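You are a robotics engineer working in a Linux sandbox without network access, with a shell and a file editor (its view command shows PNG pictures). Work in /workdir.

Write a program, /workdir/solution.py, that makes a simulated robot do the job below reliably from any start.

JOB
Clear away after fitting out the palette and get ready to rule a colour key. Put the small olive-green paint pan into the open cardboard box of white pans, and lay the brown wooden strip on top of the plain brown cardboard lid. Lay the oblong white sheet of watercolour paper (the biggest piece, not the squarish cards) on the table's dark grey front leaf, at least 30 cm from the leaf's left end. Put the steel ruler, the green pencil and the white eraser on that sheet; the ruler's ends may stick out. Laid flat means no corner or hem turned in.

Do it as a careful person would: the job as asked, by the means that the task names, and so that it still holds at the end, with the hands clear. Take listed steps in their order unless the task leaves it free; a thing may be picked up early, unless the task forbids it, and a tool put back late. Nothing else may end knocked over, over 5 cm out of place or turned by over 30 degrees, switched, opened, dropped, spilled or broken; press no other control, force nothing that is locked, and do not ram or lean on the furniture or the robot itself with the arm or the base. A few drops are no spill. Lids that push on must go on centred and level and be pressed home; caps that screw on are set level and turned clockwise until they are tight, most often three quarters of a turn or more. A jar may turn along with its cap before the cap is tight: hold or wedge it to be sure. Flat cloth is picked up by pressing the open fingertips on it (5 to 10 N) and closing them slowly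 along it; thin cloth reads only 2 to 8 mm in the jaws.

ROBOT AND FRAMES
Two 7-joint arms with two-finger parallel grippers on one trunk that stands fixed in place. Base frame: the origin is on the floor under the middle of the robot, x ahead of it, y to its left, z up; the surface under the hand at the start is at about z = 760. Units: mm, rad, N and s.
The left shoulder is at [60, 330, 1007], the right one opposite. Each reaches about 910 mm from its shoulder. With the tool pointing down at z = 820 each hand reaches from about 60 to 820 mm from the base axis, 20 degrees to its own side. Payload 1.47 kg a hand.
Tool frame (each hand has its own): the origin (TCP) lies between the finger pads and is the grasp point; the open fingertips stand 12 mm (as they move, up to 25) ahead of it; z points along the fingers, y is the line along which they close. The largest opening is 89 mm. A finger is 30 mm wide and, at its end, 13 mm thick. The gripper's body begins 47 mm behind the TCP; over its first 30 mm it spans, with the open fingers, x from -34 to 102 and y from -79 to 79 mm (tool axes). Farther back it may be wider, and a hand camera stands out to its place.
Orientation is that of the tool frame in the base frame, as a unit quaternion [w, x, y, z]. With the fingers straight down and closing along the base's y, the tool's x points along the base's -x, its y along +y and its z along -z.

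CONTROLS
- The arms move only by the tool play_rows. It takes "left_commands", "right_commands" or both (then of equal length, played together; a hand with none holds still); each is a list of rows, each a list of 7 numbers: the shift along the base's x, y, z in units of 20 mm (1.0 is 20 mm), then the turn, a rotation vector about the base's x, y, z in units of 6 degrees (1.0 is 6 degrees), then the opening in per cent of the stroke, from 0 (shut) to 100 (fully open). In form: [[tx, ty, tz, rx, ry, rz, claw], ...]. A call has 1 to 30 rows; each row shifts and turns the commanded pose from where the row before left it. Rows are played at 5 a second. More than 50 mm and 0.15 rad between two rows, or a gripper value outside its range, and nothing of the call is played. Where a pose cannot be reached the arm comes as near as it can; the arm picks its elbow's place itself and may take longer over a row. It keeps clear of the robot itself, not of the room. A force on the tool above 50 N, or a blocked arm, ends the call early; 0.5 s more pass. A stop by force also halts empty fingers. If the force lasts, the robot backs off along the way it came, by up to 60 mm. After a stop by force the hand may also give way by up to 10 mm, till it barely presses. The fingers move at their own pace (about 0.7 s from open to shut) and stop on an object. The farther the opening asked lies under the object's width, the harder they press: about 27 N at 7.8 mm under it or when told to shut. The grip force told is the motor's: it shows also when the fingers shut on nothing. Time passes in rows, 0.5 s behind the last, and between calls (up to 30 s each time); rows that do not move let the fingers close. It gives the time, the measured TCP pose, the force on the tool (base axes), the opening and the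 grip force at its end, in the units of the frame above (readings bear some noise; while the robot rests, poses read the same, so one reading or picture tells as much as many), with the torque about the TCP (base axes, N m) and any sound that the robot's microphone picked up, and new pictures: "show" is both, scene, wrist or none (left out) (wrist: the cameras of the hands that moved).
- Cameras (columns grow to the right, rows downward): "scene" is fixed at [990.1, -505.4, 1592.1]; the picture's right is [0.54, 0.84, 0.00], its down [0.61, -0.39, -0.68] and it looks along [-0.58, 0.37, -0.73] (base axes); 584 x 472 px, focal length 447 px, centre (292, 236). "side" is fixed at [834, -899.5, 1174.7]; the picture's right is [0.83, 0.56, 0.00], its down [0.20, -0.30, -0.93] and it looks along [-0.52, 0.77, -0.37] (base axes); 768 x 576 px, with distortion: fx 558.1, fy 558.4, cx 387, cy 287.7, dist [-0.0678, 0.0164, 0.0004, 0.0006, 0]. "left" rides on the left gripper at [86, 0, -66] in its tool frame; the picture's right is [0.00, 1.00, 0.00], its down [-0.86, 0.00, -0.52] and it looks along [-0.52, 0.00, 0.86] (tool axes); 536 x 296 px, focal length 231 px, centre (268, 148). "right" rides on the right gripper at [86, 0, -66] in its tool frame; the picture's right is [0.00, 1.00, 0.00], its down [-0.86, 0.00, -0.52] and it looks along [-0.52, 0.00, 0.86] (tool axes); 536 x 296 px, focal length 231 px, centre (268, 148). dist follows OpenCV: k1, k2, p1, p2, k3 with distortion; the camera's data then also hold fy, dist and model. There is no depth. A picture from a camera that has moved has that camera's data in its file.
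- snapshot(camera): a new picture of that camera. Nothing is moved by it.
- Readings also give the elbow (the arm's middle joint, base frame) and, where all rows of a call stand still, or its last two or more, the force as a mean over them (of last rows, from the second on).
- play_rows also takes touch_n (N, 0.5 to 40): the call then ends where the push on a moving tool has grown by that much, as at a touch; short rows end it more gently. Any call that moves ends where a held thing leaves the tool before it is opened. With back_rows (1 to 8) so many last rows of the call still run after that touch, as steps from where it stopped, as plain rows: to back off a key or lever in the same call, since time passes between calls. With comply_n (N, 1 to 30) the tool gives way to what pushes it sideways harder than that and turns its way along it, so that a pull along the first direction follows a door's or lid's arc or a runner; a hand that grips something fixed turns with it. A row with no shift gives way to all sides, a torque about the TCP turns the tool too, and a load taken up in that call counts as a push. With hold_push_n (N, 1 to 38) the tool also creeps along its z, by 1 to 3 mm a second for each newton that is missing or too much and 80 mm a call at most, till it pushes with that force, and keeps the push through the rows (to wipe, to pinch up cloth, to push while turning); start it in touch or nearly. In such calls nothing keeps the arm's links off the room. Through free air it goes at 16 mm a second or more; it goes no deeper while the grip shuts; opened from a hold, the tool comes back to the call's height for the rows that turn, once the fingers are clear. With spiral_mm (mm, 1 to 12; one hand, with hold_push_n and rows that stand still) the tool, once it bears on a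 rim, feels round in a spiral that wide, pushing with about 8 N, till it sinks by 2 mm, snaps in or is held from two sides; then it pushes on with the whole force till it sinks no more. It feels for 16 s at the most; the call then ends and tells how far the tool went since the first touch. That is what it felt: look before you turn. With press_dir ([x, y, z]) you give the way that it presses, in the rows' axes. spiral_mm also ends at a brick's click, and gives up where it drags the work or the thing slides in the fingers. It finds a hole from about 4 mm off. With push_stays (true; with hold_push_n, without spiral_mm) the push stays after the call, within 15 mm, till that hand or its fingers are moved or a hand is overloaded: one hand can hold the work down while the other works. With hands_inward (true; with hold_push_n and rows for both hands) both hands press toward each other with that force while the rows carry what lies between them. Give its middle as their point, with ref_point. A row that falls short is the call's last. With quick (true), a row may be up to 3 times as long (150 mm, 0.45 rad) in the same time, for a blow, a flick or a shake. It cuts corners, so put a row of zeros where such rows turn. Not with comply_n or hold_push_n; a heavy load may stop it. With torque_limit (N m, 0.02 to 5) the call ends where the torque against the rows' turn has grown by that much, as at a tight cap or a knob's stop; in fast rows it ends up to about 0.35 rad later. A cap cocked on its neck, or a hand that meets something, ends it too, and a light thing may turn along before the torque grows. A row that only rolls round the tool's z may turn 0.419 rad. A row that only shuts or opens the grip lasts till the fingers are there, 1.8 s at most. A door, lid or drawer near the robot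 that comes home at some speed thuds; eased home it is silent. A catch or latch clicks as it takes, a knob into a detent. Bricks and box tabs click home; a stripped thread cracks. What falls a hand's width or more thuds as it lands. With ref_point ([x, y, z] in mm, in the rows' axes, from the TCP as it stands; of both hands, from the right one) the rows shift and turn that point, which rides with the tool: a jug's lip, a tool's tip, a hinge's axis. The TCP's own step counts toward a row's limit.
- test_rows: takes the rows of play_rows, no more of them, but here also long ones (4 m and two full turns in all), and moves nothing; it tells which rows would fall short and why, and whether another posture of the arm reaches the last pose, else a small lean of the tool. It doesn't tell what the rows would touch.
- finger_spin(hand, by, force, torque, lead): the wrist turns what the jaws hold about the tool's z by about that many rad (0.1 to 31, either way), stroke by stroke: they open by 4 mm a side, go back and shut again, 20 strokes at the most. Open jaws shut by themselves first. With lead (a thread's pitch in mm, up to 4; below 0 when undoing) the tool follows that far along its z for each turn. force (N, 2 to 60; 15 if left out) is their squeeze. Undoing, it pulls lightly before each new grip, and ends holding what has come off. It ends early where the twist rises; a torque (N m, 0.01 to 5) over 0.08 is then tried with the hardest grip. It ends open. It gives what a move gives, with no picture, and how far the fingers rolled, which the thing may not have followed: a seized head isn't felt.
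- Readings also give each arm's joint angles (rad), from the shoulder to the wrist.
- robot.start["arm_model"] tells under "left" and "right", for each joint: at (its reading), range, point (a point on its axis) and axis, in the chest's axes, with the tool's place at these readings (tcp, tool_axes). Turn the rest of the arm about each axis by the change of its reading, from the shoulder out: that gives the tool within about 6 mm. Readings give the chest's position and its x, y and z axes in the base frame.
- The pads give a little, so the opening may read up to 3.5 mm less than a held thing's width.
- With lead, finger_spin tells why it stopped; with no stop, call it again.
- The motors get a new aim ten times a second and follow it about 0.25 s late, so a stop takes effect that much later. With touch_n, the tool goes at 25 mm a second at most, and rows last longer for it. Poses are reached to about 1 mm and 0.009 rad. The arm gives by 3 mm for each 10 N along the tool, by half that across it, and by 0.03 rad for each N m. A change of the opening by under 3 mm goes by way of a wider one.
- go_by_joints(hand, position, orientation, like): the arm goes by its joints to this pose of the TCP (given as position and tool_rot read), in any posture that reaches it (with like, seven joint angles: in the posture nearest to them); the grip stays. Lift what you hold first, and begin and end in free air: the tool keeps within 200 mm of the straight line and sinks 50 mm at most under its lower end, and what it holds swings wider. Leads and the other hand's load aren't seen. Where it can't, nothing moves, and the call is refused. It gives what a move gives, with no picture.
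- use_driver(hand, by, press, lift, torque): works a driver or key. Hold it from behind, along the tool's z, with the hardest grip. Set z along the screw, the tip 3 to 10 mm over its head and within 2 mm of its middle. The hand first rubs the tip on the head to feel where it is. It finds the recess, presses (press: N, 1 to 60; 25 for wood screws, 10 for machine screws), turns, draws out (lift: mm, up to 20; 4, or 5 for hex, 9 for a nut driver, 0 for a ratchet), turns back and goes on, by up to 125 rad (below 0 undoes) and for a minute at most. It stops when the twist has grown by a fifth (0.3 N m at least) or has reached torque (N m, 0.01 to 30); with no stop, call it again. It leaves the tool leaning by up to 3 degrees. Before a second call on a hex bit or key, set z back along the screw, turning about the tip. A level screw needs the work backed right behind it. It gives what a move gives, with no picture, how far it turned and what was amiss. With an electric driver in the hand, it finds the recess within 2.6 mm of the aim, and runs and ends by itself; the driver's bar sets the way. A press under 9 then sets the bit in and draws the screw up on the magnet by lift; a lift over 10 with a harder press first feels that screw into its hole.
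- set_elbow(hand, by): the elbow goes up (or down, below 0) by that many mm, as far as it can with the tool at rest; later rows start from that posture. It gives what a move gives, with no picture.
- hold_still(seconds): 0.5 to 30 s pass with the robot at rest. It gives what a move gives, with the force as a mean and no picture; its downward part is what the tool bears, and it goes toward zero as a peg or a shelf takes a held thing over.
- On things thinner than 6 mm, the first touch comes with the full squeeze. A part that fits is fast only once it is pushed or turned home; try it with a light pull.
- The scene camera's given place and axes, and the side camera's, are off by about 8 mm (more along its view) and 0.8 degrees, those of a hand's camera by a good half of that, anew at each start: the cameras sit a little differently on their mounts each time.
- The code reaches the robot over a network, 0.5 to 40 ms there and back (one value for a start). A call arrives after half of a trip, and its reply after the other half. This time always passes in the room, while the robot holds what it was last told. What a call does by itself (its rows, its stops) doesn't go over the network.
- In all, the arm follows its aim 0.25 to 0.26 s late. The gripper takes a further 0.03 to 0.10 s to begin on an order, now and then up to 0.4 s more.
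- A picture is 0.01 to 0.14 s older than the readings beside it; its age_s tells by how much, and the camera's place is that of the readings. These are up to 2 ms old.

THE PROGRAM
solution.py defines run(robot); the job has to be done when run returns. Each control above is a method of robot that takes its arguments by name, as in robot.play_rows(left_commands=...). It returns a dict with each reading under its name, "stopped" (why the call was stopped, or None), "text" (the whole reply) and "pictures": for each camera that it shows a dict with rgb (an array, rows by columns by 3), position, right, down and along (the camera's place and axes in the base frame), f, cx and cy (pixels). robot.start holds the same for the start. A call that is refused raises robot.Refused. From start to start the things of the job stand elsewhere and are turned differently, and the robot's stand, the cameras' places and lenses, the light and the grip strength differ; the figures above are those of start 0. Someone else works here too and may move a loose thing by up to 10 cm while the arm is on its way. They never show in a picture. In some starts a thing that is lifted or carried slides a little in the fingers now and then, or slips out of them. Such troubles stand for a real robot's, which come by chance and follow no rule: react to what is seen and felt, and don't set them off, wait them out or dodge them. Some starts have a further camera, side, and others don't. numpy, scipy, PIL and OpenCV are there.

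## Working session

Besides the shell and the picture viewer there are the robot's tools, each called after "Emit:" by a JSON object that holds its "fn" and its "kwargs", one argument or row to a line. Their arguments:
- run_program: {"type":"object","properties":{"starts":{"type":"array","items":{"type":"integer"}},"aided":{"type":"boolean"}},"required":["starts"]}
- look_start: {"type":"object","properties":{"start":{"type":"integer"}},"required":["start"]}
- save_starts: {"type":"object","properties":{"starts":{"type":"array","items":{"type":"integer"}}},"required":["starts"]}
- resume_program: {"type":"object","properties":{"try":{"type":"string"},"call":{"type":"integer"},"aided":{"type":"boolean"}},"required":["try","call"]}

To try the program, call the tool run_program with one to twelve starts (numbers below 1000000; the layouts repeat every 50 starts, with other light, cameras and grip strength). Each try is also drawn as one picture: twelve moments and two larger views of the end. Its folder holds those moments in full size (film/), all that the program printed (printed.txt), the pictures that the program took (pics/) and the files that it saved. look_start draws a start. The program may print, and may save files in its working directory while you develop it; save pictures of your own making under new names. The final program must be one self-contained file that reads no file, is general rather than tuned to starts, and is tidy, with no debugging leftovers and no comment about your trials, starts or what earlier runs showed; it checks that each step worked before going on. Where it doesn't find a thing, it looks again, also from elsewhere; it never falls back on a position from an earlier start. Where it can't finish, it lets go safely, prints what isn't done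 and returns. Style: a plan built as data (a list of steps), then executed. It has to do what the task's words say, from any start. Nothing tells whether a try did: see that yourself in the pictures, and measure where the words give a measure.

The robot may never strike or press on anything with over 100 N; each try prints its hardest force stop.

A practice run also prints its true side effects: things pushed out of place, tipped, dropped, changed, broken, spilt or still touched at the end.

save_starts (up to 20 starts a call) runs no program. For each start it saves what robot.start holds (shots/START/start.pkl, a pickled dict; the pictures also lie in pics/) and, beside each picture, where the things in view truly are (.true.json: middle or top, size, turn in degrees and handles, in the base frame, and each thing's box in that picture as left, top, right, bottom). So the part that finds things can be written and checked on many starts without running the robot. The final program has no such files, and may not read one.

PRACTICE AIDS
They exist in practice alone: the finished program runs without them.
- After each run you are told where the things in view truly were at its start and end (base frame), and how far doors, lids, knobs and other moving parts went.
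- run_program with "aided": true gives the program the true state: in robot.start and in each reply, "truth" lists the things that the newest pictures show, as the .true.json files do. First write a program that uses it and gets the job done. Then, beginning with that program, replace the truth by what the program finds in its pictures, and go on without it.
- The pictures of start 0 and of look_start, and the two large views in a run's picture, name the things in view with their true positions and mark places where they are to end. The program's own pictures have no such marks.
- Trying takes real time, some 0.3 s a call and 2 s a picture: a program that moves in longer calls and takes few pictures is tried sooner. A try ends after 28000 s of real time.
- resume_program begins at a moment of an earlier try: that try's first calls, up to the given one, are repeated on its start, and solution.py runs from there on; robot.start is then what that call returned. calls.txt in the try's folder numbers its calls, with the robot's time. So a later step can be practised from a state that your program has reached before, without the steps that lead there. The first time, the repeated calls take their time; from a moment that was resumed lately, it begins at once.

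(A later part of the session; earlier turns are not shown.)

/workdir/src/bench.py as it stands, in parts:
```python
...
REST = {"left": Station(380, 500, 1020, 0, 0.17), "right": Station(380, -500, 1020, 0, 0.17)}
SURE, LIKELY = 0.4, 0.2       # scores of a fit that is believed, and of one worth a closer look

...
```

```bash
        self.chart = ColourChart()
        self.leaf = None
        self.poses, self.outlines = {}, {}
        self.snags = []            # spots where the fingers or their load met something unseen
        self.working = set(self.hands)
        self.latest = None         # the last close shot, as long as nothing was touched since

    def use(self, hand):
        """Makes room for this hand (None: for neither) by sending the other to rest."""
        for other in self.hands:
            if other is not hand and other in self.working:
                other.go(other.route(REST[other.side]))
        self.working = {hand}

    def survey(self):
        """Shots of the whole table, by both hands."""
        first = self.leaf is None
        shots = [hand.shot(hand.reading) for hand in self.hands if first and hand.reading is self.robot.start]
        self.working, self.latest = set(self.hands), None
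        for places in SURVEY:
            rows = [hand.rows(hand.route(Station.of_camera(*place))) for hand, place in zip(self.hands, places)]
            count = max(map(len, rows)) + 2
            left, right = (r + [hand.row()] * (count - len(r)) for hand, r in zip(self.hands, rows))
            for i in range(0, count, 30):
                reading = self.robot.play_rows(left_commands=left[i:i + 30], right_commands=right[i:i + 30],
                                               show="wrist" if i + 30 >= count else "none")
            for hand, place in zip(self.hands, places):
                hand.reading, hand.heading = reading, place[3]
                shots.append(hand.shot(reading))
        if first:
            calibrate(shots, [hand.mount for hand in self.hands])
        for shot in shots:
            self.chart.balance(shot)
        if first:
            self.leaf = find_leaf(shots)
        return shots

    def take_stock(self):
        shots = self.survey()
        for kind in THINGS:
            fits = self.sight(kind, shots, TABLE_Z, TABLE_BOUNDS, 1.5)
            if fits:
                self.poses[kind] = fits[0][1]

    def sight(self, kind, shots, level, bounds, cell):
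        """Where the shots may show the thing lying at that level: (score, pose), best first."""
        view = TopView(shots, level + kind.height, bounds, cell)
        on_table = (view.grid - self.leaf.xy) @ self.leaf.axes[1] < LEAF.width / 2
        return [(score, Pose(*pose, level)) for score, pose in Matcher(view, kind).search(on_table) if score > LIKELY]

    def look(self, hand):
        shot = hand.shot()
        self.chart.balance(shot)
        return shot

    def look_down(self, x, y, z):
        """A shot from that camera place, by the hand that gets there most easily."""
        def cost(choice):
            hand, station = choice
            return (hand.strain(station) + 6 * abs(station.lean - 0.47) + 0.2 * abs(station.heading - hand.heading)
                    + 0.5 * (hand not in self.working))

        hand, station = min(((hand, Station.of_camera(x, y, z, hand.bearing((x, y)) + twist, lean))
                             for hand in self.hands for twist in np.linspace(-2.4, 2.4, 13)
                             for lean in (0.3, 0.38, 0.47, 0.55, 0.63, 0.72)), key=cost)
        self.use(hand)
        hand.grip = OPEN
        hand.go(hand.route(station))
        return self.look(hand)

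    def guesses(self, kind):
        """Rough places where the thing may lie, from ever wider looks."""
        if kind in self.poses:
            last = self.poses[kind]
            yield last
            shot = self.look_down(last.x, last.y, TABLE_Z + 380)
            yield from (pose for _, pose in self.sight(kind, [shot], TABLE_Z, around(last, 400), 1.5)[:2])
        yield from (pose for _, pose in self.sight(kind, self.survey(), TABLE_Z, TABLE_BOUNDS, 1.5)[:3])

    def sees_well(self, kind, pose):
        """Whether the latest shot is a close one from above that place."""
        if self.latest is None:
            return False
        offset = self.latest.frame()[0] - (pose.x, pose.y, pose.z + kind.height)
        slant = 0.12 if kind.height > 15 else 0.22
        return 0.85 < offset[2] / kind.look_from < 1.4 and np.linalg.norm(offset[:2]) < slant * offset[2]

    def level_at(self, kind, pose):
        """The level of what the thing lies on, if it lies there."""
        for support, rise in ((LID, LID.height), (BOX, BOX.height - PAN.height - 2)):
            if kind.height < 15 and support in self.poses and self.poses[support].gap(support.size, pose.xy) < 0:
                return self.poses[support].z + rise
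        return TABLE_Z

    def locate(self, kind):
        """Looks at the thing from close by, wherever it now is, and notes its pose."""
        for pose in self.guesses(kind):
            for _ in range(4):
                pose = replace(pose, z=self.level_at(kind, pose))
                if not self.sees_well(kind, pose):
                    self.latest = self.look_down(pose.x, pose.y, pose.z + kind.height + kind.look_from)
                fits = self.sight(kind, [self.latest], pose.z, around(pose, kind.length / 2 + 120), 1.0)
                if not fits:
                    break
                score, pose = fits[0]
                if self.sees_well(kind, pose) and pose.z == self.level_at(kind, pose):
                    if score < SURE:
                        break
                    last = self.poses.get(kind, pose).angle
                    self.poses[kind] = pose = replace(pose, angle=last + wrap(pose.angle - last, np.pi))
                    self.outlines[kind] = outline_in(self.latest, kind, pose)
                    return pose
        raise Trouble(f"the {kind.name} is not to be seen")

    def confirm(self, kind, hand):
        """Makes sure, by what the hand sees of its outline, that the thing has not been moved."""
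        pairs = np.c_[outline_in(self.look(hand), kind, self.poses[kind]), self.outlines[kind]]
        pairs = pairs[~np.isnan(pairs).any(1)]
        if len(pairs) >= 6 and pairs[:, 0].mean() + 0.1 < 0.6 * (pairs[:, 1].mean() + 0.1):
            raise Trouble(f"the {kind.name} is no longer where it was seen")

    def room(self, points, but):
        """How near the points come to any known thing but those named."""
        return min((pose.gap(kind.size, points).min() for kind, pose in self.poses.items() if kind not in but),
                   default=np.inf)

    def snag_cost(self, xy):
        return sum(4.0 for snag in self.snags if np.linalg.norm(snag - xy) < 12)
EOF
cat > src/work.py <<'EOF'
# ------------------------------------------------------------------ handling

@dataclass(frozen=True)
class Transfer:
    """A way to take a thing to a target pose."""
    hand: Hand
    opening: float
    offset: float       # of the thing's middle from the fingers, along the heading
    pick: Station
    place: Station
    target: Pose


def grasps(bench, kind):
    """Ways to grip the thing where it lies: (cost, hand, opening, offset, station)."""
    pose = bench.poses[kind]
    span = np.clip(kind.length / 2 - 14, 0, 50)
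    beneath = [other for other, at in bench.poses.items() if at.gap(other.size, pose.xy) < 0 or other is SHEET]
    for along in np.unique(np.linspace(-span, span, 9).round()):
        spot = pose.offset(along)
        room = bench.room(spot.points((FINGER[0] + 6, kind.width), 4), but=beneath)
        opening = kind.width + 2 * np.clip(room - FINGER[1] - 2, 3.5, 7)
        cost = abs(along) / 25 + max(0, FINGER[1] + 9 - room) / 2 + bench.snag_cost(spot.xy)
        for hand, way, more in itertools.product(bench.hands, (1, -1), np.arange(0, 0.71, 0.1)):
            if kind.least_lean + more < 0.72:
                heading = hand.natural(pose.angle + (way < 0) * np.pi, spot.xy)
                station = Station.touching(spot, heading, kind.least_lean + more, opening)
                yield cost + 4 * more + hand.strain(station), hand, opening, -way * along, station


def plan_transfer(bench, kind, targets):
    """The easiest transfer to one of the targets, given as (cost, pose), that is within reach."""
    origin, options = bench.poses[kind], []
    for cost, hand, opening, offset, pick in sorted(grasps(bench, kind), key=lambda grasp: grasp[0])[:150]:
        for (target_cost, target), flip in itertools.product(targets, (-np.pi, 0, np.pi)):
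            turn = wrap(target.angle - origin.angle, np.pi) + flip
            place = pick.carried(origin, target, turn)
            options.append((cost + target_cost + hand.strain(place) + abs(turn) / 5,
                            Transfer(hand, opening, offset, pick, place, target)))
    for _, way in sorted(options, key=lambda option: option[0])[:40]:
        if way.hand.reaches(way.hand.route(way.pick) + way.hand.route(way.place, way.pick)):
            return way
    raise Trouble(f"the {kind.name} or its place is out of reach")


def pick_up(bench, kind, way):
    """Grips the thing; returns how much higher than planned the tool then stands."""
    hand = way.hand
    hand.grip = way.opening
    hand.go(hand.route(way.pick.raised(kind.height + 22)), exact=True)
    bench.confirm(kind, hand)
    higher = hand.feel_down(way.pick.z, beyond=6)
    if higher is not None and higher > 5:
        bench.snags.append(way.pick.at[:2])
        raise Trouble(f"the fingers met something beside the {kind.name}")
    hand.play([hand.row((0, 0, kind.tip_gap + GIVE))])
    hand.set_grip(kind.width - 8, rows=4)
    if not hand.holds(kind):
        raise Trouble(f"the fingers missed the {kind.name}")
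    hand.load = kind, way.offset


def let_go(hand):
    """Opens the fingers a little and draws them up."""
    hand.load = None
    hand.play([hand.row((0, 0, GIVE))])
    hand.set_grip(hand.read("opening") + 8, rows=2)
    hand.rise()


def transfer(bench, kind, targets, support=None):
    """Takes the thing to one of the targets; if that fails on the way, lays it back."""
    way = plan_transfer(bench, kind, targets)
    hand, gap = way.hand, max(kind.tip_gap, 0)
    bench.use(hand)
    bench.latest = None
    try:
        pick_up(bench, kind, way)
        hand.go([hand.here().lifted(), way.place.lifted()], exact=True)
        if support:
            bench.confirm(support, hand)
        higher = hand.feel_down(way.place.z + gap, beyond=16 if support is BOX else 6)
        if higher is None:
            raise Trouble(f"there is nothing under the {kind.name}")
        if higher > 7:
            bench.snags.append(way.target.xy)
            raise Trouble(f"the {kind.name} met something on its way down")
        hand.load = None
        bench.poses[kind] = way.target
    finally:
        try:
            if hand.load:
                hand.go([hand.here().lifted(), way.pick.lifted()])
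                hand.feel_down(way.pick.z + gap, beyond=6)
        finally:
            let_go(hand)


def drag(bench, kind, target):
    """Presses the open fingertips on a flat thing and slides it to the target."""
    origin, opening, options = bench.poses[kind], 70.0, []
    turn = wrap(target.angle - origin.angle, np.pi)
    for hand, way, back, lean in itertools.product(bench.hands, (1, -1), (0, 12, 24), np.arange(0, 0.6, 0.1)):
        spot = origin.offset(across=-way * back)
        start = Station.touching(spot, hand.natural(origin.angle + way * np.pi / 2, spot.xy), lean, opening)
        end = start.carried(origin, target, turn)
        options.append((hand.strain(start) + hand.strain(end) + 4 * lean + back / 20, hand, start, end))
    for _, hand, start, end in sorted(options, key=lambda option: option[0])[:20]:
        if hand.reaches(hand.route(start) + [end, end.lifted()]):
            break
    else:
        raise Trouble(f"the {kind.name} or its place is out of reach")
    bench.use(hand)
    bench.latest, hand.grip = None, opening
    try:
        hand.go(hand.route(start.raised(45)), exact=True)
        bench.confirm(kind, hand)
        higher = hand.feel_down(start.z, beyond=6)
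        if higher is None or higher > 6:
            raise Trouble(f"the fingertips did not land on the {kind.name}")
        rows = hand.rows([end.raised(higher)], step=10, turn=0.03)
        stopped = hand.play(rows + [hand.row()] * 2, hold_push_n=5, press_dir=[0, 0, -1])
        travelled = hand.here().at[:2] - end.at[:2]
        bench.poses[kind] = Pose(*(target.xy + travelled), origin.angle + turn)
        if stopped:
            raise Trouble(f"sliding the {kind.name} was stopped: {stopped}")
    finally:
        hand.rise()
EOF
cat > src/plan.py <<'EOF'
# ------------------------------------------------------------------ steps

@dataclass(frozen=True)
class PutOn:
    """Lays a thing on a support, within a lane of that size that runs along the support."""
    thing: Kind
    support: Kind
    lane: tuple
    across: float = 0.0       # of the lane's middle from the support's
    turns: tuple = (0.0,)     # angles to the lane at which the thing fits in it

    def __str__(self):
        return f"{self.thing.name} on the {self.support.name}"

    def lane_on(self, support_pose):
        return support_pose.offset(across=self.across, up=self.support.height)

    def holds(self, bench):
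        lane = self.lane_on(bench.locate(self.support))
        return lane.gap(self.lane, bench.locate(self.thing).corners(self.thing.size)).max() < 0

    def targets(self, bench):
        lane = self.lane_on(bench.poses[self.support])
        return [(rank / 10, lane.offset(turn=turn)) for rank, turn in enumerate(self.turns)]

    def do(self, bench):
        transfer(bench, self.thing, self.targets(bench), self.support)


class PutIn(PutOn):
    """Lays a thing into an open box, where what is in it leaves room below the rim."""

    def __str__(self):
        return f"{self.thing.name} in the {self.support.name}"

    def targets(self, bench):
        box = bench.locate(self.support)
        level = bench.level_at(self.thing, box)
        x, y, z = bench.latest.frame()[0]
        shots = [bench.latest] + [bench.look_down(x + dx, y + dy, z) for dx, dy in ((-20, 30), (-20, -30))]
        high = high_parts(shots, self.support, box, level + 5)
        taken = np.array([FINGER[0], self.thing.width + 2 * FINGER[1]])
        spots = []
        for along, across, turn in itertools.product(range(-24, 25, 4), range(-24, 25, 4), (0, np.pi / 2)):
            spot = replace(box.offset(along, across, turn), z=level)
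            crowded = np.clip(5 - spot.gap(taken, high), 0, 10).sum() / 150
            walled = max(0, box.gap(self.support.size, spot.corners(taken)).max() + 10)
            spots.append((crowded + walled + np.hypot(along, across) / 30 + bench.snag_cost(spot.xy), spot))
        spots.sort(key=lambda spot: spot[0])
        bench.locate(self.thing)
        return [next(spot for spot in spots if abs(spot[1].angle - box.angle - turn) < 0.1) for turn in (0, np.pi / 2)]


@dataclass(frozen=True)
class SlideOntoLeaf:
    """Slides a flat thing onto the leaf, after laying aside what is in its way."""
    thing: Kind
    from_left_end: float
    then: tuple               # the steps that follow: their things may be laid aside, their lanes stay free

    def __str__(self):
        return f"{self.thing.name} on the {LEAF.name}"

    def holds(self, bench):
        allowed = bench.leaf.offset(-self.from_left_end / 2)
        corners = bench.locate(self.thing).corners(self.thing.size)
        return allowed.gap(LEAF.size - (self.from_left_end, 0), corners).max() < -12

    def needed(self, bench, target, other):
        """The points that the other thing has to keep clear of."""
        origin = bench.poses[self.thing]
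        turn = wrap(target.angle - origin.angle, np.pi)
        path = [Pose(*(origin.xy + part * (target.xy - origin.xy)), origin.angle + part * turn)
                for part in np.linspace(0, 1, 9)]
        lanes = [step.lane_on(target).points(step.lane) for step in self.then if step.thing is not other]
        return np.concatenate([pose.points(self.thing.size) for pose in path] + lanes)

    def in_the_way(self, bench, target):
        return [kind for kind, pose in bench.poses.items() if kind is not self.thing
                and pose.gap(kind.size, self.needed(bench, target, kind)).min() < 15]

    def target(self, bench):
        """The place on the leaf, ahead of the thing or to the left of that, with least in the way."""
        loose = [step.thing for step in self.then]
        ahead = bench.leaf.axes[0] @ (bench.poses[self.thing].xy - bench.leaf.xy)
        limit = LEAF.length / 2 - self.from_left_end - self.thing.length / 2 - 45
        places = [bench.leaf.offset(min(ahead + shift, limit)) for shift in (0, 25, 50, 75)]
        return min(places, key=lambda place: sum(1 if kind in loose else 10 for kind in self.in_the_way(bench, place)))

    def lay_aside(self, bench, kind, target):
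        origin, needed, spots = bench.locate(kind), self.needed(bench, target, None), []
        for along, across, turn in itertools.product(range(-600, 700, 30), range(-90, 91, 30), range(4)):
            spot = bench.leaf.offset(along, across, turn * np.pi / 4)
            if (bench.leaf.gap(LEAF.size, spot.corners(kind.size)).max() < -20
                    and spot.gap(kind.size, needed).min() > 35 and bench.room(spot.points(kind.size), [kind]) > 35):
                spots.append((np.linalg.norm(spot.xy - origin.xy) / 100 + bench.snag_cost(spot.xy), spot))
        transfer(bench, kind, sorted(spots, key=lambda spot: spot[0])[:16])
        bench.locate(kind)

    def do(self, bench):
        loose = [step.thing for step in self.then]
        for kind in loose:
            bench.locate(kind)
        target = self.target(bench)
        for kind in loose:
            if kind in self.in_the_way(bench, target):
                self.lay_aside(bench, kind, target)
        bench.locate(self.thing)
        blocking = self.in_the_way(bench, target)
        if blocking:
            raise Trouble(f"the {blocking[0].name} is in the way")
        drag(bench, self.thing, target)


ON_THE_SHEET = (
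    PutOn(RULER, SHEET, lane=(355, 44), across=2),
    PutOn(PENCIL, SHEET, lane=(179, 31), across=42),
    PutOn(ERASER, SHEET, lane=(174, 42), across=-38),
)
PLAN = [
    PutIn(PAN, BOX, lane=(110, 96)),
    PutOn(STRIP, LID, lane=(118, 104), turns=(0.7, -0.7, 0.55, -0.55, 0.85, -0.85)),
    SlideOntoLeaf(SHEET, from_left_end=300, then=ON_THE_SHEET),
    *ON_THE_SHEET,
]
TRIES, ROUNDS = 6, 4


def carry_out(step, bench):
    """Does the step until it is seen to hold; returns whether anything had to be done."""
    for attempt in range(TRIES + 1):
        try:
            if step.holds(bench):
                return attempt > 0
            if attempt < TRIES:
                step.do(bench)
        except Trouble as trouble:
            print(f"{step}: {trouble}")
    raise Trouble(f"{step}: given up")


def run(robot):
    """Goes through the plan, and again till one round finds every step still holding."""
    bench, open_steps = Bench(robot), list(PLAN)
    try:
        bench.take_stock()
        for _ in range(ROUNDS):
            worked = False
            for step in PLAN:
                open_steps = PLAN[PLAN.index(step):]
                worked |= carry_out(step, bench)
            if not worked:
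                open_steps = []
                break
    except (Trouble, robot.Refused) as trouble:
        print(trouble)
    try:
        bench.use(None)
    except (Trouble, robot.Refused) as trouble:
        print(trouble)
    print("Not done: " + "; ".join(map(str, open_steps)) if open_steps else "All done.")
EOF
cat > src/dev.py <<'EOF'
# ---- development logging
import pickle, time
_LOG=[]; _SHOTS=[]; _R=[None]
def _say(*a):
    _LOG.append(('%6.1f '%_R[0].get('t',0) if _R[0] else '')+' '.join(str(v) for v in a))
def _f(p): return '(%.1f %.1f %.1f° z%.0f)'%(p.x,p.y,np.degrees(p.angle),p.z)
def _s(s): return '[%.1f %.1f %.1f h%.0f l%.0f]'%(s.x,s.y,s.z,np.degrees(s.heading),np.degrees(s.lean))
_print=print
def print(*a):
    _say('PRINT',*a); _print('%.0f'%_R[0]['t'] if _R[0] else '',*a)
_init=Shot.__init__
def _shot_init(self,picture,mount,hidden):
    _init(self,picture,mount,hidden); self.n=len(_SHOTS); _SHOTS.append((dict(picture),hidden,self))
Shot.__init__=_shot_init
def _wrap(owner,name,after):
    f=owner[name] if isinstance(owner,dict) else getattr(owner,name)
    def g(*a,**k):
        t=time.process_time(); r=f(*a,**k); after(r,time.process_time()-t,*a,**k); return r
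    owner.__setitem__(name,g) if isinstance(owner,dict) else setattr(owner,name,g)
_play=Hand.play
def _p(self,rows,**k):
    try: return _play(self,rows,**k)
    finally:
        r=_R[0]=self.reading
        if k or r['stopped'] or self.grip<80: _say('    play',self.side[0],len(rows),k or '',_s(self.here()),'o%.1f/%.0f ff%.0f fz%.1f'%(self.read('opening'),self.grip,self.read('finger_force'),self.read('contact_force')[2]),str(r['stopped'] or '')[:90])
Hand.play=_p
_SIGHTS=[]
def _sight(r,t,self,kind,shots,level,bounds,cell):
    _SIGHTS.append((kind.name,[s.n for s in shots],level,bounds,cell,[(s,p.x,p.y,p.angle) for s,p in r]))
    _say('sight',kind.name,'#%s'%shots[-1].n,'%.1fs'%t,*['%.2f%s'%(s,_f(p)) for s,p in r[:2]])
_wrap(Bench,'sight',_sight)
_wrap(globals(),'find_leaf',lambda r,t,*a:_say('leaf',_f(r),'%.1fs'%t))
_wrap(globals(),'plan_transfer',lambda w,t,b,k,ts:_say('transfer',k.name,w.hand.side,'open %.0f off %.0f'%(w.opening,w.offset),_s(w.pick),_s(w.place),_f(w.target),'%.1fs'%t))
_wrap(Hand,'feel_down',lambda r,t,*a,**k:_say('  touch',r if r is None else round(r,1)))
_wrap(Hand,'reaches',lambda r,t,*a:r or _say('  unreachable'))
_HIGH=[]
_wrap(globals(),'high_parts',lambda r,t,shots,kind,pose,above:(_HIGH.append(([s.n for s in shots],(pose.x,pose.y,pose.angle,pose.z),above)),_say('high',len(r))))
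def _outl(r,t,shot,kind,pose): _say('  outline',kind.name,'#%d'%shot.n,'n',int((~np.isnan(r)).sum()),'%.2f'%np.nanmean(np.r_[r,0.3]))
_wrap(globals(),'outline_in',_outl)
_run=run
def run(robot):
    try: _run(robot)
    finally:
        open('log.txt','w').write('\n'.join(_LOG)+'\n')
        pickle.dump(dict(shots=[(p,h,s.mount,s.leaf_colour) for p,h,s in _SHOTS],sights=_SIGHTS,high=_HIGH),open('shots.pkl','wb'))
EOF
cat > tools/build.py <<'EOF'
import sys
parts=['head','things','cam','see','find','hand','bench','work','plan']+(['dev'] if 'dev' in sys.argv else [])
open('/workdir/solution.py','w').write('\n\n\n'.join(open(f'/workdir/src/{p}.py').read().strip('\n') for p in parts)+'\n')
EOF
cat > tools/lib.py <<'EOF'
import pickle,glob,time,sys,os
import numpy as np
np.set_printoptions(precision=2,suppress=True,linewidth=200)
def load():
    g={'__name__':'__main__'}
    for p in ('head','things','cam','see','find','hand','bench','work','plan'): exec(compile(open(f'/workdir/src/{p}.py').read(),p,'exec'),g)
    return g
G=load(); globals().update({k:v for k,v in G.items() if not k.startswith('__')})
KIND={k.name:k for k in THINGS}
def datasets():
    for f in sorted(glob.glob('/workdir/runs/00[789]*/data.pkl')):
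        yield f.split('/')[-2], pickle.load(open(f,'rb'))
def fingers(p,o=88.8):
    A=np.array([p[k] for k in('right','down','along')]); c=np.array([[0,1,0],[-.857,0,-.515],[-.515,0,.857]])
    R=A.T@c; at=np.array(p['position'])-R@[86,0,-66]; half,tip=o/2,fingertip(o)
    f=np.array([(x,half+y,tip+z) for x in(-15,15) for y,z in((-1,0),(7,0),(14,-17),(28,-60),(-2,-60))])
    return [(f*(1,s,1))@R.T+at for s in(1,-1)]
def prep(name,d):
    M=pickle.load(open('/workdir/mounts.pkl','rb'))[name]; S=[];C=[]; ch=ColourChart()
    for p in d['survey']:
        s=Shot(p,M[p['cam']],fingers(p)); ch.balance(s); S.append(s)
    for p in d['close']:
        s=Shot(p,M[p['cam']],fingers(p)); ch.balance(s); s.tag=p['tag']; C.append(s)
    return S,C
def runshots(folder):
    d=pickle.load(open(glob.glob(f'/workdir/runs/{folder}')[0]+'/shots.pkl','rb')); S=[]
    for p,h,m,l in d['shots']:
        s=Shot(p,m,h); s.leaf_colour=l; s.rgb=p['rgb']; S.append(s)
    return S,d
def show(v,gain=100):
    im=np.exp(v.colour@np.linalg.inv(TopView.OPPONENT).T)*gain*v.seen[...,None]
    return np.ascontiguousarray(np.clip(im,0,255).astype(np.uint8)[::-1,::-1,::-1])
def tp(t):
    if 'corners' in t:
        C=np.array(t['corners'])[:,:2]; e=C[1]-C[0]+C[2]-C[3]; return Pose(*C.mean(0),np.arctan2(e[1],e[0]))
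    return Pose(*t['centre'][:2],np.radians(t['yaw']+(90 if t['size'][0]<t['size'][1] else 0)))
EOF
cat > tools/t_find.py <<'EOF'
from lib import *
K={'pan':PAN,'cardboard box':BOX,'wooden strip':STRIP,'cardboard box lid':LID,'watercolour paper sheet':SHEET,'steel ruler':RULER,'pencil':PENCIL,'eraser':ERASER}
R={}
for name,d in datasets():
    S,C=prep(name,d); L=d['truth']['table front leaf']['top']
    if 'leaf' in sys.argv:
        t=time.time(); p=find_leaf(S); print(name,'leaf err %.1f %.1f %.2f'%(p.x-L[0],p.y-L[1]-150,np.degrees(p.angle)-90),'%.1fs'%(time.time()-t))
    for n,k in K.items():
        if len(sys.argv)>1 and not any(a in k.name for a in sys.argv[1:]): continue
        T=tp(d['truth'][n]); z=760+k.height
        for mode in('survey','close'):
            t=time.time()
            v=TopView(S,z,TABLE_BOUNDS,1.5) if mode=='survey' else TopView([c for c in C if c.tag==n][:1],z,around(T,240),1.0)
            f=Matcher(v,k).search(v.grid[...,0]>L[0]-130)
            ok=lambda p:np.hypot(*(p[:2]-T.xy))<20 and (abs(wrap(p[2]-T.angle,np.pi))<0.3 or (mode=='survey' and k is BOX))
            good=[(s,p) for s,p in f if ok(p)]; bad=[(s,p) for s,p in f if not ok(p)]
            e=[*(T.axes@(good[0][1][:2]-T.xy)),np.degrees(wrap(good[0][1][2]-T.angle,np.pi))] if good else [np.nan]*3
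            R.setdefault((n,mode),[]).append([good[0][0] if good else 0,bad[0][0] if bad else 0,*e,time.time()-t])
            if not good or (bad and bad[0][0]>0.75*good[0][0]): print(name,n,mode,good[:1],bad[:1],T.xy)
for k,v in R.items():
    v=np.array(v); print(k,'true min %.2f med %.2f false max %.2f'%(v[:,0].min(),np.median(v[:,0]),v[:,1].max()),'mean',np.nanmean(v[:,2:5],0),'std',np.nanstd(v[:,2:5],0),'maxerr',np.nanmax(abs(v[:,2:5]),0),'t %.1f'%v[:,5].mean())
EOF
python3 tools/build.py dev && cd tools && time python3 t_find.py leaf box pencil
```

```text
007_start0 leaf err -0.2 -32.0 0.02 2.4s
007_start27 leaf err -0.3 -29.4 0.10 2.1s
008_start1 leaf err 1.6 -31.7 0.00 1.5s
009_start11 leaf err -0.3 -30.7 0.05 1.3s
009_start12 leaf err 0.0 -32.5 0.02 1.4s
009_start18 leaf err 0.3 -30.5 -0.02 1.4s
009_start18 cardboard box survey [(0.3374633491039276, array([ 805.8 , -275.1 ,    0.45]))] [(0.2634710669517517, array([ 794.5 , -251.9 ,    0.44]))] [ 804. -273.]
009_start2 leaf err 0.8 -31.9 -0.02 1.5s
009_start21 leaf err 0.4 -31.7 0.04 1.4s
009_start25 leaf err 1.2 -33.4 -0.09 1.4s
009_start25 cardboard box close [(0.361211359500885, array([ 625.6 , -381.1 ,    2.22]))] [(0.28537723422050476, array([ 626.6 , -381.7 ,    0.86]))] [ 626. -382.]
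009_start26 leaf err 1.2 -33.0 -0.02 1.4s
009_start26 cardboard box close [(0.4532107412815094, array([ 645.8, -399.9,    1.1]))] [(0.367109477519989, array([ 654.9 , -396.1 ,    2.69]))] [ 646. -399.]
009_start3 leaf err 1.1 -31.6 0.00 1.5s
009_start3 cardboard box close [(0.388886958360672, array([ 684.1 , -448.6 ,    1.52]))] [(0.3206044137477875, array([ 660.7 , -447.  ,    1.51]))] [ 684. -448.]
009_start4 leaf err 0.3 -30.7 0.07 1.4s
009_start6 leaf err 0.3 -30.4 -0.05 1.5s
('cardboard box', 'survey') true min 0.31 med 0.47 false max 0.28 mean [ 0.18  0.27 -6.32] std [ 2.62  2.44 23.95] maxerr [ 7.05  6.51 89.24] t 4.1
('cardboard box', 'close') true min 0.36 med 0.45 false max 0.37 mean [-0.16  0.14  0.18] std [0.85 0.64 0.37] maxerr [1.99 1.4  0.84] t 0.4
('pencil', 'survey') true min 0.39 med 0.69 false max 0.25 mean [-1.98 -0.22  0.04] std [0.98 0.9  0.53] maxerr [3.72 2.47 1.37] t 1.6
('pencil', 'close') true min 0.42 med 0.64 false max 0.34 mean [-1.6  -0.1   0.04] std [0.93 0.92 0.34] maxerr [3.32 1.8  0.68] t 0.2
real	1m48.290s
user	1m55.235s
sys	0m8.365s
```

```bash
cd /workdir && sed -i 's/^SURE, LIKELY = 0.4, 0.2 /SURE, LIKELY = 0.3, 0.18/' src/bench.py && python3 tools/build.py dev && python3 -c "import solution" && wc -l solution.py
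```

```text
1062 solution.py
```

Emit:
{"fn": "run_program", "kwargs": {
  "starts": [0,3]
}}

```text
start 0: the program ran to its end; ended at 434 s after 253 calls; force stops 0; side effects: none; picture: runs/011_start0/film.png
truly, at the start (base frame, mm): full pan middle [394.0, -537.0, 765.0], turned 43.0 degrees; cardboard box middle [585.0, -336.0, 779.0], turned -177.0 degrees; wooden strip middle [589.0, -223.0, 767.0], turned 17.0 degrees; cardboard box lid middle [644.0, -117.0, 772.0], turned 101.0 degrees; watercolour paper sheet middle [695.0, 200.0, 760.0]; table front leaf top [391.0, -150.0, 760.0], turned -90.0 degrees; steel ruler middle [560.0, 200.0, 761.0], turned -90.0 degrees; pencil middle [392.0, 413.0, 764.0], turned -104.0 degrees; eraser middle [355.0, 125.0, 766.0], turned -74.0 degrees; full pan middle [554.0, -307.0, 789.0], turned -84.0 degrees; half pan middle [550.0, -295.0, 779.0], turned -86.0 degrees; half pan middle [569.0, -292.0, 779.0], turned -86.0 degrees; full pan middle [548.0, -303.0, 769.0], turned -178.0 degrees; full pan middle [560.0, -319.0, 779.0], turned -176.0 degrees; full pan middle [597.0, -294.0, 789.0], turned -85.0 degrees; full pan middle [594.0, -292.0, 779.0], turned -86.0 degrees
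truly, at the end (base frame, mm): full pan middle [579.0, -339.0, 789.0], turned 93.0 degrees; cardboard box middle [585.0, -336.0, 779.0], turned -177.0 degrees; wooden strip middle [643.0, -118.0, 787.0], turned 52.0 degrees; cardboard box lid middle [644.0, -117.0, 772.0], turned 101.0 degrees; watercolour paper sheet middle [394.0, 196.0, 760.0]; table front leaf top [391.0, -150.0, 760.0], turned -90.0 degrees; steel ruler middle [392.0, 197.0, 762.0], turned -90.0 degrees; pencil middle [352.0, 196.0, 764.0], turned 90.0 degrees; eraser middle [426.0, 197.0, 766.0], turned -90.0 degrees; full pan middle [553.0, -373.0, 769.0], turned -175.0 degrees; sponge middle [606.0, 477.0, 776.0]; full pan middle [560.0, -351.0, 779.0], turned -176.0 degrees; full pan middle [576.0, -372.0, 769.0], turned -175.0 degrees; full pan middle [550.0, -338.0, 769.0], turned -178.0 degrees; full pan middle [583.0, -353.0, 779.0], turned -176.0 degrees; full pan middle [560.0, -319.0, 779.0], turned -176.0 degrees
truly, parts that move: kitchen scale tare button slides from 0 (shut) to 2 (open) mm: -0 at the start, -0 to -0 on the way, -0 at the end; paper tin lid turns from 0 (shut) to 150 (open) degrees: -0 at the start, -0 to -0 on the way, -0 at the end
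184 sheet on the front leaf: the fingers missed the pencil
344 pencil on the sheet: the fingers missed the pencil
434 All done.

start 3: the program ran to its end; ended at 567 s after 366 calls; force stops 0; side effects: none; picture: runs/011_start3/film.png
truly, at the start (base frame, mm): full pan middle [490.0, -289.0, 765.0], turned 29.0 degrees; cardboard box middle [684.0, -448.0, 779.0], turned 177.0 degrees; wooden strip middle [627.0, -122.0, 767.0], turned -82.0 degrees; cardboard box lid middle [740.0, -130.0, 772.0], turned -90.0 degrees; watercolour paper sheet middle [745.0, 150.0, 760.0]; table front leaf top [441.0, -200.0, 760.0], turned -90.0 degrees; steel ruler middle [632.0, 118.0, 762.0], turned -88.0 degrees; pencil middle [410.0, 9.0, 764.0], turned -52.0 degrees; eraser middle [462.0, 329.0, 766.0], turned 8.0 degrees; full pan middle [656.0, -416.0, 789.0], turned -90.0 degrees; full pan middle [661.0, -428.0, 779.0], turned 178.0 degrees; half pan middle [673.0, -403.0, 779.0], turned -92.0 degrees; full pan middle [657.0, -460.0, 779.0], turned 178.0 degrees; full pan middle [700.0, -407.0, 789.0], turned -91.0 degrees; full pan middle [685.0, -432.0, 779.0], turned 179.0 degrees; full pan middle [648.0, -482.0, 769.0], turned 179.0 degrees
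truly, at the end (base frame, mm): full pan middle [679.0, -451.0, 789.0], turned 88.0 degrees; cardboard box middle [684.0, -448.0, 779.0], turned 177.0 degrees; wooden strip middle [742.0, -130.0, 787.0], turned -140.0 degrees; cardboard box lid middle [740.0, -130.0, 772.0], turned -90.0 degrees; watercolour paper sheet middle [435.0, 224.0, 760.0]; table front leaf top [441.0, -200.0, 760.0], turned -90.0 degrees; steel ruler middle [434.0, 223.0, 762.0], turned -93.0 degrees; pencil middle [387.0, 226.0, 764.0], turned -96.0 degrees; eraser middle [472.0, 224.0, 766.0], turned -93.0 degrees; kitchen scale tare button middle [614.0, 495.0, 779.0], slid to -0.0 (shut 0.0, open 2.0); full pan middle [648.0, -482.0, 769.0], turned 179.0 degrees; full pan middle [657.0, -460.0, 779.0], turned 178.0 degrees; full pan middle [655.0, -413.0, 789.0], turned -82.0 degrees; full pan middle [661.0, -428.0, 779.0], turned 178.0 degrees; sponge middle [656.0, 427.0, 776.0]; full pan middle [671.0, -483.0, 769.0], turned 179.0 degrees
truly, parts that move: kitchen scale tare button slides from 0 (shut) to 2 (open) mm: -0 at the start, -0 to -0 on the way, -0 at the end; paper tin lid turns from 0 (shut) to 150 (open) degrees: -0 at the start, -0 to -0 on the way, -0 at the end
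150 sheet on the front leaf: the ruler is not in the fingers
182 sheet on the front leaf: the ruler is not in the fingers
337 pencil on the sheet: the pencil is not in the fingers
360 pencil on the sheet: the fingers missed the pencil
378 pencil on the sheet: the pencil is not in the fingers
396 pencil on the sheet: the fingers missed the pencil
413 pencil on the sheet: the fingers missed the pencil
436 pencil on the sheet: the fingers missed the pencil
458 eraser on the sheet: the eraser is not in the fingers
506 eraser on the sheet: the fingers met something beside the eraser
518 eraser on the sheet: the eraser is no longer where it was seen
537 eraser on the sheet: the eraser is no longer where it was seen
555 eraser on the sheet: the fingers met something beside the eraser
563 eraser on the sheet: given up
567 Not done: eraser on the sheet
```

```bash
cd /workdir && grep -v '^ *[0-9.]* *outline' runs/011_start3/log.txt | sed 's/{.touch_n.: 3.0}/T/' | cut -c1-170 | sed -n '1,150p'
```

```text
leaf (442.0 -81.7 90.0° z760) 1.8s
sight box of pans #9 4.2s 0.45(684.8 -447.9 88.5° z760) 0.23(685.0 -448.3 166.7° z760)
sight cardboard lid #9 1.3s 0.72(740.3 -130.3 0.0° z760) 0.57(740.6 -130.0 4.0° z760)
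sight sheet #9 3.0s 0.81(746.3 150.4 92.0° z760) 0.52(752.3 560.9 90.7° z760)
sight ruler #9 3.3s 0.62(632.9 117.2 91.5° z760) 0.43(633.2 89.9 91.6° z760)
sight wooden strip #9 1.5s 0.76(627.6 -121.6 98.3° z760) 0.76(627.4 -121.6 98.3° z760)
sight pencil #9 1.5s 0.67(409.9 10.1 308.2° z760) 0.67(410.1 10.2 308.1° z760)
sight eraser #9 1.8s 0.86(463.1 328.9 8.4° z760) 0.49(759.6 -383.5 54.3° z760)
sight olive pan #9 1.3s 0.66(489.8 -289.6 120.3° z760) 0.66(489.8 -289.6 120.3° z760)
  43.9 sight box of pans #10 0.5s 0.53(684.7 -449.2 87.9° z760) 0.25(686.0 -448.9 167.3° z760)
  47.0 sight olive pan #11 0.1s 0.66(490.4 -289.9 -61.5° z760) 0.66(490.5 -289.9 118.0° z760)
  49.7 sight box of pans #12 0.4s 0.53(684.6 -448.3 87.9° z760) 0.28(651.8 -447.3 89.7° z760)
  52.8 high 3329
  55.9 sight olive pan #15 0.1s 0.64(490.6 -290.2 120.3° z760) 0.64(490.6 -290.2 120.3° z760)
  55.9 transfer olive pan right open 33 off -0 [490.6 -290.2 784.7 h-60 l0] [680.5 -452.2 806.7 h-2 l0] (680.5 -452.2 177.9° z782) 0.0s
  60.1     play r 17  [490.2 -289.7 817.1 h-59 l-0] o32.6/33 ff0 fz0.3 
  61.2     play r 3  [490.8 -290.8 816.3 h-60 l-0] o32.6/33 ff0 fz-0.7 
  62.4     play r 3  [490.4 -290.0 816.5 h-60 l-0] o32.6/33 ff0 fz0.4 
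  65.7     play r 17 T [490.9 -290.0 784.9 h-60 l-0] o32.6/33 ff0 fz-1.1 stopped in row 14 (right hand): the force on the tool changed by as much as was asked; the
  65.7   touch 0.2
  66.5     play r 1  [490.9 -290.0 787.9 h-60 l-0] o32.6/33 ff0 fz-0.5 
  68.4     play r 6  [490.9 -289.4 788.0 h-60 l-0] o19.2/11 ff24 fz0.0 
  71.9     play r 15  [678.5 -453.0 836.6 h-2 l0] o19.2/11 ff24 fz0.1 
  73.0     play r 3  [681.5 -452.1 835.8 h-2 l0] o19.2/11 ff25 fz-0.5 
  74.2     play r 3  [680.4 -452.4 836.0 h-2 l-0] o19.2/11 ff24 fz-0.2 
  77.0     play r 22 T [680.7 -451.7 811.8 h-2 l-0] o18.7/11 ff24 fz1.7 stopped in row 11 (right hand): the force on the tool changed by as much as was asked; the
  77.0   touch 3.1
  77.8     play r 1  [680.6 -451.5 812.7 h-2 l-0] o18.7/11 ff24 fz-0.1 
  79.3     play r 4  [680.7 -451.6 812.9 h-2 l-0] o26.4/27 ff0 fz-0.5 
  80.5     play r 3  [680.9 -452.1 835.4 h-2 l-0] o26.4/27 ff0 fz0.6 
  82.8 sight box of pans #18 0.5s 0.51(683.9 -449.3 87.9° z760) 0.25(657.4 -448.1 88.2° z760)
  82.8 sight olive pan #18 0.1s 0.68(679.6 -452.5 -1.5° z782) 0.68(679.6 -452.5 -1.5° z782)
  85.9 sight cardboard lid #19 0.2s 0.77(740.3 -131.2 0.0° z760) 0.77(740.5 -131.2 180.0° z760)
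  88.2 sight wooden strip #20 0.2s 0.83(627.5 -123.4 98.2° z760) 0.82(627.5 -123.3 98.0° z760)
  88.2 transfer wooden strip right open 29 off -0 [627.5 -123.4 787.5 h98 l11] [740.3 -131.2 807.5 h40 l11] (740.3 -131.2 40.1° z780) 0.2s
  92.8     play r 18  [626.8 -123.3 819.3 h98 l12] o28.6/29 ff0 fz0.3 
  93.9     play r 3  [626.8 -123.2 819.4 h98 l12] o28.6/29 ff0 fz-0.3 
  95.0     play r 3  [627.8 -123.5 819.4 h98 l12] o28.6/29 ff0 fz0.1 
  98.2     play r 17 T [628.4 -123.8 789.6 h98 l11] o28.6/29 ff0 fz-0.5 stopped in row 13 (right hand): the force on the tool changed by as much as was asked; the
  98.2   touch 2.1
  99.0     play r 1  [628.3 -123.7 792.4 h98 l12] o28.6/29 ff0 fz0.2 
 101.1     play r 6  [627.8 -123.8 792.4 h98 l12] o15.0/7 ff24 fz-0.2 
 104.6     play r 15  [740.1 -131.1 836.1 h40 l11] o15.0/7 ff24 fz0.5 
 107.7     play r 16 T [740.6 -131.3 812.4 h40 l12] o15.0/7 ff24 fz0.3 stopped in row 12 (right hand): the force on the tool changed by as much as was asked; the
 107.7   touch 2.9
 108.4     play r 1  [740.4 -131.2 813.3 h40 l11] o15.0/7 ff24 fz-0.3 
 109.7     play r 4  [740.5 -131.3 813.4 h40 l11] o23.1/23 ff0 fz0.2 
 110.8     play r 3  [740.1 -131.3 836.3 h40 l11] o23.1/23 ff0 fz-0.7 
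 112.4 sight cardboard lid #23 0.3s 0.71(740.3 -131.2 0.0° z760) 0.58(740.2 -131.6 176.2° z760)
 112.4 sight wooden strip #23 0.2s 0.74(742.6 -131.0 40.4° z780) 0.29(753.1 -122.1 41.2° z780)
 119.9 sight sheet #24 0.5s 0.80(746.3 150.8 91.9° z760) 0.22(720.7 121.3 2.7° z760)
 122.2 sight ruler #25 0.9s 0.62(632.7 117.7 91.6° z760) 0.31(639.0 -41.0 92.3° z760)
 125.7 sight pencil #26 0.2s 0.69(410.5 10.3 308.2° z760) 0.69(410.5 10.3 308.2° z760)
 128.9 sight eraser #27 0.1s 0.86(463.1 328.9 9.4° z760) 0.86(463.1 328.8 189.3° z760)
 132.1 sight ruler #28 0.5s 0.61(632.8 117.7 91.8° z760) 0.36(631.3 163.1 91.7° z760)
 132.1 transfer ruler left open 44 off 0 [632.8 117.7 786.7 h-88 l15] [532.0 -111.8 786.7 h-90 l15] (532.0 -111.8 90.0° z760) 0.4s
 135.9     play l 10  [632.6 118.8 809.7 h-88 l15] o43.5/44 ff0 fz-0.2 
 137.1     play l 3  [632.8 118.1 810.9 h-88 l15] o43.5/44 ff0 fz-1.0 
 140.5     play l 16 T [633.3 118.3 786.7 h-88 l15] o43.5/44 ff0 fz0.7 stopped in row 14 (left hand): the force on the tool changed by as much as was asked; the 
 140.5   touch -0.0
 141.2     play l 1  [633.5 118.3 786.7 h-88 l15] o43.5/44 ff0 fz1.9 
 143.5     play l 6  [633.8 118.4 788.0 h-88 l15] o30.2/22 ff27 fz3.8 
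 145.6     play l 15  [594.3 31.6 834.7 h-89 l15] o24.5/22 ff0 fz-0.1 stopped in row 8 (left hand): the held thing left the tool; the commanded pose is now the 
 146.8     play l 1  [595.5 34.7 835.3 h-89 l15] o22.3/22 ff0 fz0.1 
 148.3     play l 4  [595.5 34.7 835.3 h-89 l15] o30.0/30 ff0 fz-0.2 
 149.5     play l 3  [595.5 34.7 835.3 h-89 l15] o30.0/30 ff0 fz-0.3 
 149.5 PRINT sheet on the front leaf: the ruler is not in the fingers
 152.2 sight sheet #30 0.6s 0.80(746.3 150.5 91.8° z760) 0.23(719.4 175.2 182.5° z760)
 154.8 sight ruler #31 0.8s 0.62(630.7 117.8 92.3° z760) 0.30(637.3 -40.6 92.1° z760)
 158.2 sight pencil #32 0.2s 0.70(410.4 10.5 308.2° z760) 0.70(410.5 10.5 308.0° z760)
 161.3 sight eraser #33 0.2s 0.86(463.1 328.6 8.6° z760) 0.85(463.1 329.1 189.6° z760)
 164.7 sight ruler #34 0.4s 0.61(630.8 117.2 92.3° z760) 0.37(628.0 197.4 91.8° z760)
 164.7 transfer ruler left open 44 off 0 [630.8 117.2 786.7 h-88 l15] [532.0 -111.8 786.7 h-90 l15] (532.0 -111.8 90.0° z760) 0.4s
 168.5     play l 10  [630.6 116.7 810.4 h-87 l15] o43.4/44 ff0 fz-0.5 
 169.6     play l 3  [630.3 117.9 810.5 h-87 l15] o43.4/44 ff0 fz0.0 
 170.7     play l 3  [631.2 117.2 810.3 h-88 l15] o43.4/44 ff0 fz-0.5 
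 173.7     play l 15 T [631.4 117.5 787.0 h-88 l15] o43.4/44 ff0 fz0.6 stopped in row 12 (left hand): the force on the tool changed by as much as was asked; the 
 173.7   touch 0.3
 174.4     play l 1  [631.4 117.5 787.0 h-88 l15] o43.4/44 ff0 fz0.2 
 176.6     play l 6  [631.2 117.2 787.9 h-88 l15] o30.0/22 ff27 fz5.0 
 178.6     play l 14  [588.0 20.3 835.7 h-89 l15] o21.7/22 ff0 fz0.0 stopped in row 8 (left hand): the held thing left the tool; the commanded pose is now the 
 179.3     play l 1  [590.7 23.9 836.6 h-89 l15] o21.7/22 ff0 fz0.0 
 180.8     play l 4  [590.7 24.0 836.6 h-89 l15] o29.5/30 ff0 fz-0.7 
 181.8     play l 2  [590.7 24.0 836.6 h-89 l15] o29.5/30 ff0 fz0.2 
 181.8 PRINT sheet on the front leaf: the ruler is not in the fingers
 184.3 sight sheet #36 0.4s 0.80(746.3 150.5 92.0° z760) 0.22(720.4 121.5 2.1° z760)
 186.7 sight ruler #37 0.7s 0.62(633.4 118.9 92.6° z760) 0.33(639.8 -10.2 92.7° z760)
 190.0 sight pencil #38 0.2s 0.70(410.3 10.5 308.2° z760) 0.70(410.3 10.5 308.2° z760)
 193.2 sight eraser #39 0.2s 0.85(463.1 329.4 189.6° z760) 0.85(463.1 329.5 9.5° z760)
 196.5 sight ruler #40 0.5s 0.61(633.2 118.3 92.2° z760) 0.35(631.0 159.3 92.5° z760)
 196.5 transfer ruler left open 44 off 0 [633.2 118.3 786.7 h-88 l15] [532.0 -111.8 786.7 h-90 l15] (532.0 -111.8 90.0° z760) 0.4s
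 200.3     play l 10  [634.7 118.3 810.5 h-88 l15] o44.0/44 ff0 fz-0.4 
 201.4     play l 3  [633.6 118.2 810.8 h-88 l15] o44.0/44 ff0 fz0.4 
 204.8     play l 16 T [632.7 118.2 786.7 h-88 l15] o44.7/44 ff0 fz-0.2 stopped in row 14 (left hand): the force on the tool changed by as much as was asked; the 
 204.8   touch -0.0
 205.5     play l 1  [632.7 118.2 786.8 h-88 l15] o44.7/44 ff0 fz0.2 
 207.7     play l 6  [633.7 118.2 788.1 h-88 l15] o30.1/22 ff28 fz3.2 
 211.3     play l 15  [531.6 -111.5 833.6 h-90 l15] o30.1/22 ff27 fz0.1 
 212.4     play l 3  [532.5 -111.0 835.6 h-90 l15] o30.1/22 ff27 fz-0.2 
 213.5     play l 3  [531.8 -112.4 836.2 h-90 l15] o30.1/22 ff28 fz-0.5 
 217.8     play l 22 T [531.9 -112.8 787.9 h-90 l15] o30.1/22 ff27 fz1.6 stopped in row 19 (left hand): the force on the tool changed by as much as was asked; the 
 217.8   touch 1.2
 218.6     play l 1  [531.7 -113.0 788.8 h-90 l15] o30.1/22 ff28 fz-0.3 
 220.1     play l 4  [531.7 -113.0 788.9 h-90 l15] o38.0/38 ff0 fz-0.5 
 221.4     play l 4  [531.3 -112.4 836.0 h-90 l15] o38.0/38 ff0 fz0.7 
 223.4 sight ruler #42 0.8s 0.65(533.3 -110.8 90.2° z760) 0.32(533.0 -145.6 90.4° z760)
 228.0 sight eraser #43 0.1s 0.85(463.1 329.3 9.2° z760) 0.85(463.1 329.3 189.1° z760)
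 228.0 transfer eraser left open 36 off -0 [463.1 329.3 784.5 h9 l0] [442.4 458.3 784.5 h-0 l0] (442.4 458.3 180.0° z760) 0.4s
 232.4     play l 13  [464.1 328.5 818.5 h10 l-0] o35.6/36 ff0 fz0.5 
 233.6     play l 3  [463.4 330.0 818.6 h10 l-0] o35.6/36 ff0 fz0.5 
 234.7     play l 3  [462.8 328.7 818.6 h9 l-0] o35.6/36 ff0 fz-0.5 
 238.2     play l 18 T [462.8 328.5 784.8 h9 l-0] o35.6/36 ff1 fz0.7 stopped in row 14 (left hand): the force on the tool changed by as much as was asked; the 
 238.2   touch 0.3
 238.9     play l 1  [462.7 328.8 788.5 h9 l-0] o35.6/36 ff0 fz-0.5 
 241.4     play l 6  [463.0 328.8 788.5 h9 l0] o22.0/14 ff27 fz0.3 
 243.9     play l 10  [443.0 458.9 835.8 h-0 l-0] o22.0/14 ff26 fz-0.4 
 245.1     play l 3  [441.9 458.5 835.9 h-0 l0] o22.0/14 ff26 fz-0.7 
 246.2     play l 3  [442.5 457.7 836.7 h-0 l0] o22.0/14 ff28 fz0.1 
 250.4     play l 22 T [443.0 457.5 788.9 h-0 l0] o22.0/14 ff26 fz0.6 stopped in row 18 (left hand): the force on the tool changed by as much as was asked; the 
 250.4   touch 1.4
 251.1     play l 1  [442.6 458.4 789.5 h-0 l0] o22.0/14 ff27 fz-1.3 
 252.6     play l 4  [442.6 458.3 789.6 h-0 l0] o30.6/30 ff0 fz-0.7 
 254.0     play l 4  [442.5 457.5 836.1 h-0 l0] o30.6/30 ff0 fz-0.5 
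 256.3 sight eraser #45 0.1s 0.85(443.3 458.2 181.2° z760) 0.85(443.3 458.2 181.2° z760)
 260.1 sight sheet #46 0.4s 0.80(746.6 150.9 92.0° z760) 0.18(771.7 178.6 182.0° z760)
 262.5     play l 7  [745.9 150.6 825.9 h2 l11] o70.0/70 ff0 fz0.4 
 263.7     play l 3  [747.0 151.4 826.3 h2 l11] o70.0/70 ff0 fz0.5 
 264.8     play l 3  [746.1 150.9 826.5 h2 l11] o70.0/70 ff0 fz-0.1 
 269.1     play l 21 T [746.6 150.5 782.3 h2 l11] o70.0/70 ff0 fz0.9 stopped in row 18 (left hand): the force on the tool changed by as much as was asked; the 
 269.1   touch 1.0
 277.0     play l 34 {'hold_push_n': 5, 'press_dir': [0, 0, -1]} [442.9 226.9 782.0 h0 l11] o70.7/70 ff2 fz6.4 
 278.3     play l 4  [442.1 226.6 834.2 h0 l11] o70.1/70 ff0 fz0.6 
 280.1 sight sheet #48 0.3s 0.85(442.3 226.9 90.0° z760)
 280.1 sight sheet #48 0.3s 0.85(442.0 226.9 90.2° z760) 0.23(442.3 203.0 88.7° z760)
 283.5 sight ruler #49 0.8s 0.57(533.0 -109.9 90.0° z760) 0.29(533.3 -144.9 89.8° z760)
 283.5 transfer ruler left open 44 off 0 [533.0 -109.9 786.7 h-90 l15] [440.0 226.9 787.2 h-90 l15] (440.0 226.9 90.2° z760) 0.0s
 287.5     play l 13  [532.8 -107.4 811.1 h-90 l15] o43.5/44 ff0 fz0.3 
 288.6     play l 3  [532.6 -109.6 811.1 h-90 l15] o43.5/44 ff0 fz0.8 
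 289.8     play l 3  [532.7 -110.8 810.3 h-90 l15] o43.5/44 ff0 fz-0.3 
 292.6     play l 15 T [533.1 -110.6 786.7 h-90 l15] o43.5/44 ff0 fz0.4 stopped in row 11 (left hand): the force on the tool changed by as much as was asked; the 
 292.6   touch -0.0
 293.4     play l 1  [533.2 -110.4 786.8 h-90 l15] o43.5/44 ff0 fz0.4 
 295.9     play l 6  [532.8 -110.9 788.1 h-90 l15] o30.2/22 ff27 fz4.4 
 300.2     play l 19  [438.9 226.9 834.1 h-90 l15] o30.2/22 ff27 fz-0.9 
 301.4     play l 3  [440.8 227.5 835.8 h-90 l15] o30.2/22 ff27 fz-1.3 
 302.5     play l 3  [440.0 226.4 836.6 h-90 l15] o30.2/22 ff27 fz-0.6 
 306.5     play l 22 T [440.2 226.3 788.9 h-90 l15] o30.2/22 ff27 fz0.0 stopped in row 17 (left hand): the force on the tool changed by as much as was asked; the 
 306.5   touch 1.7
 307.2     play l 1  [440.2 226.3 789.9 h-90 l15] o30.2/22 ff27 fz-1.0 
 308.8     play l 4  [440.3 226.2 789.9 h-90 l15] o38.3/38 ff0 fz-0.4 
```

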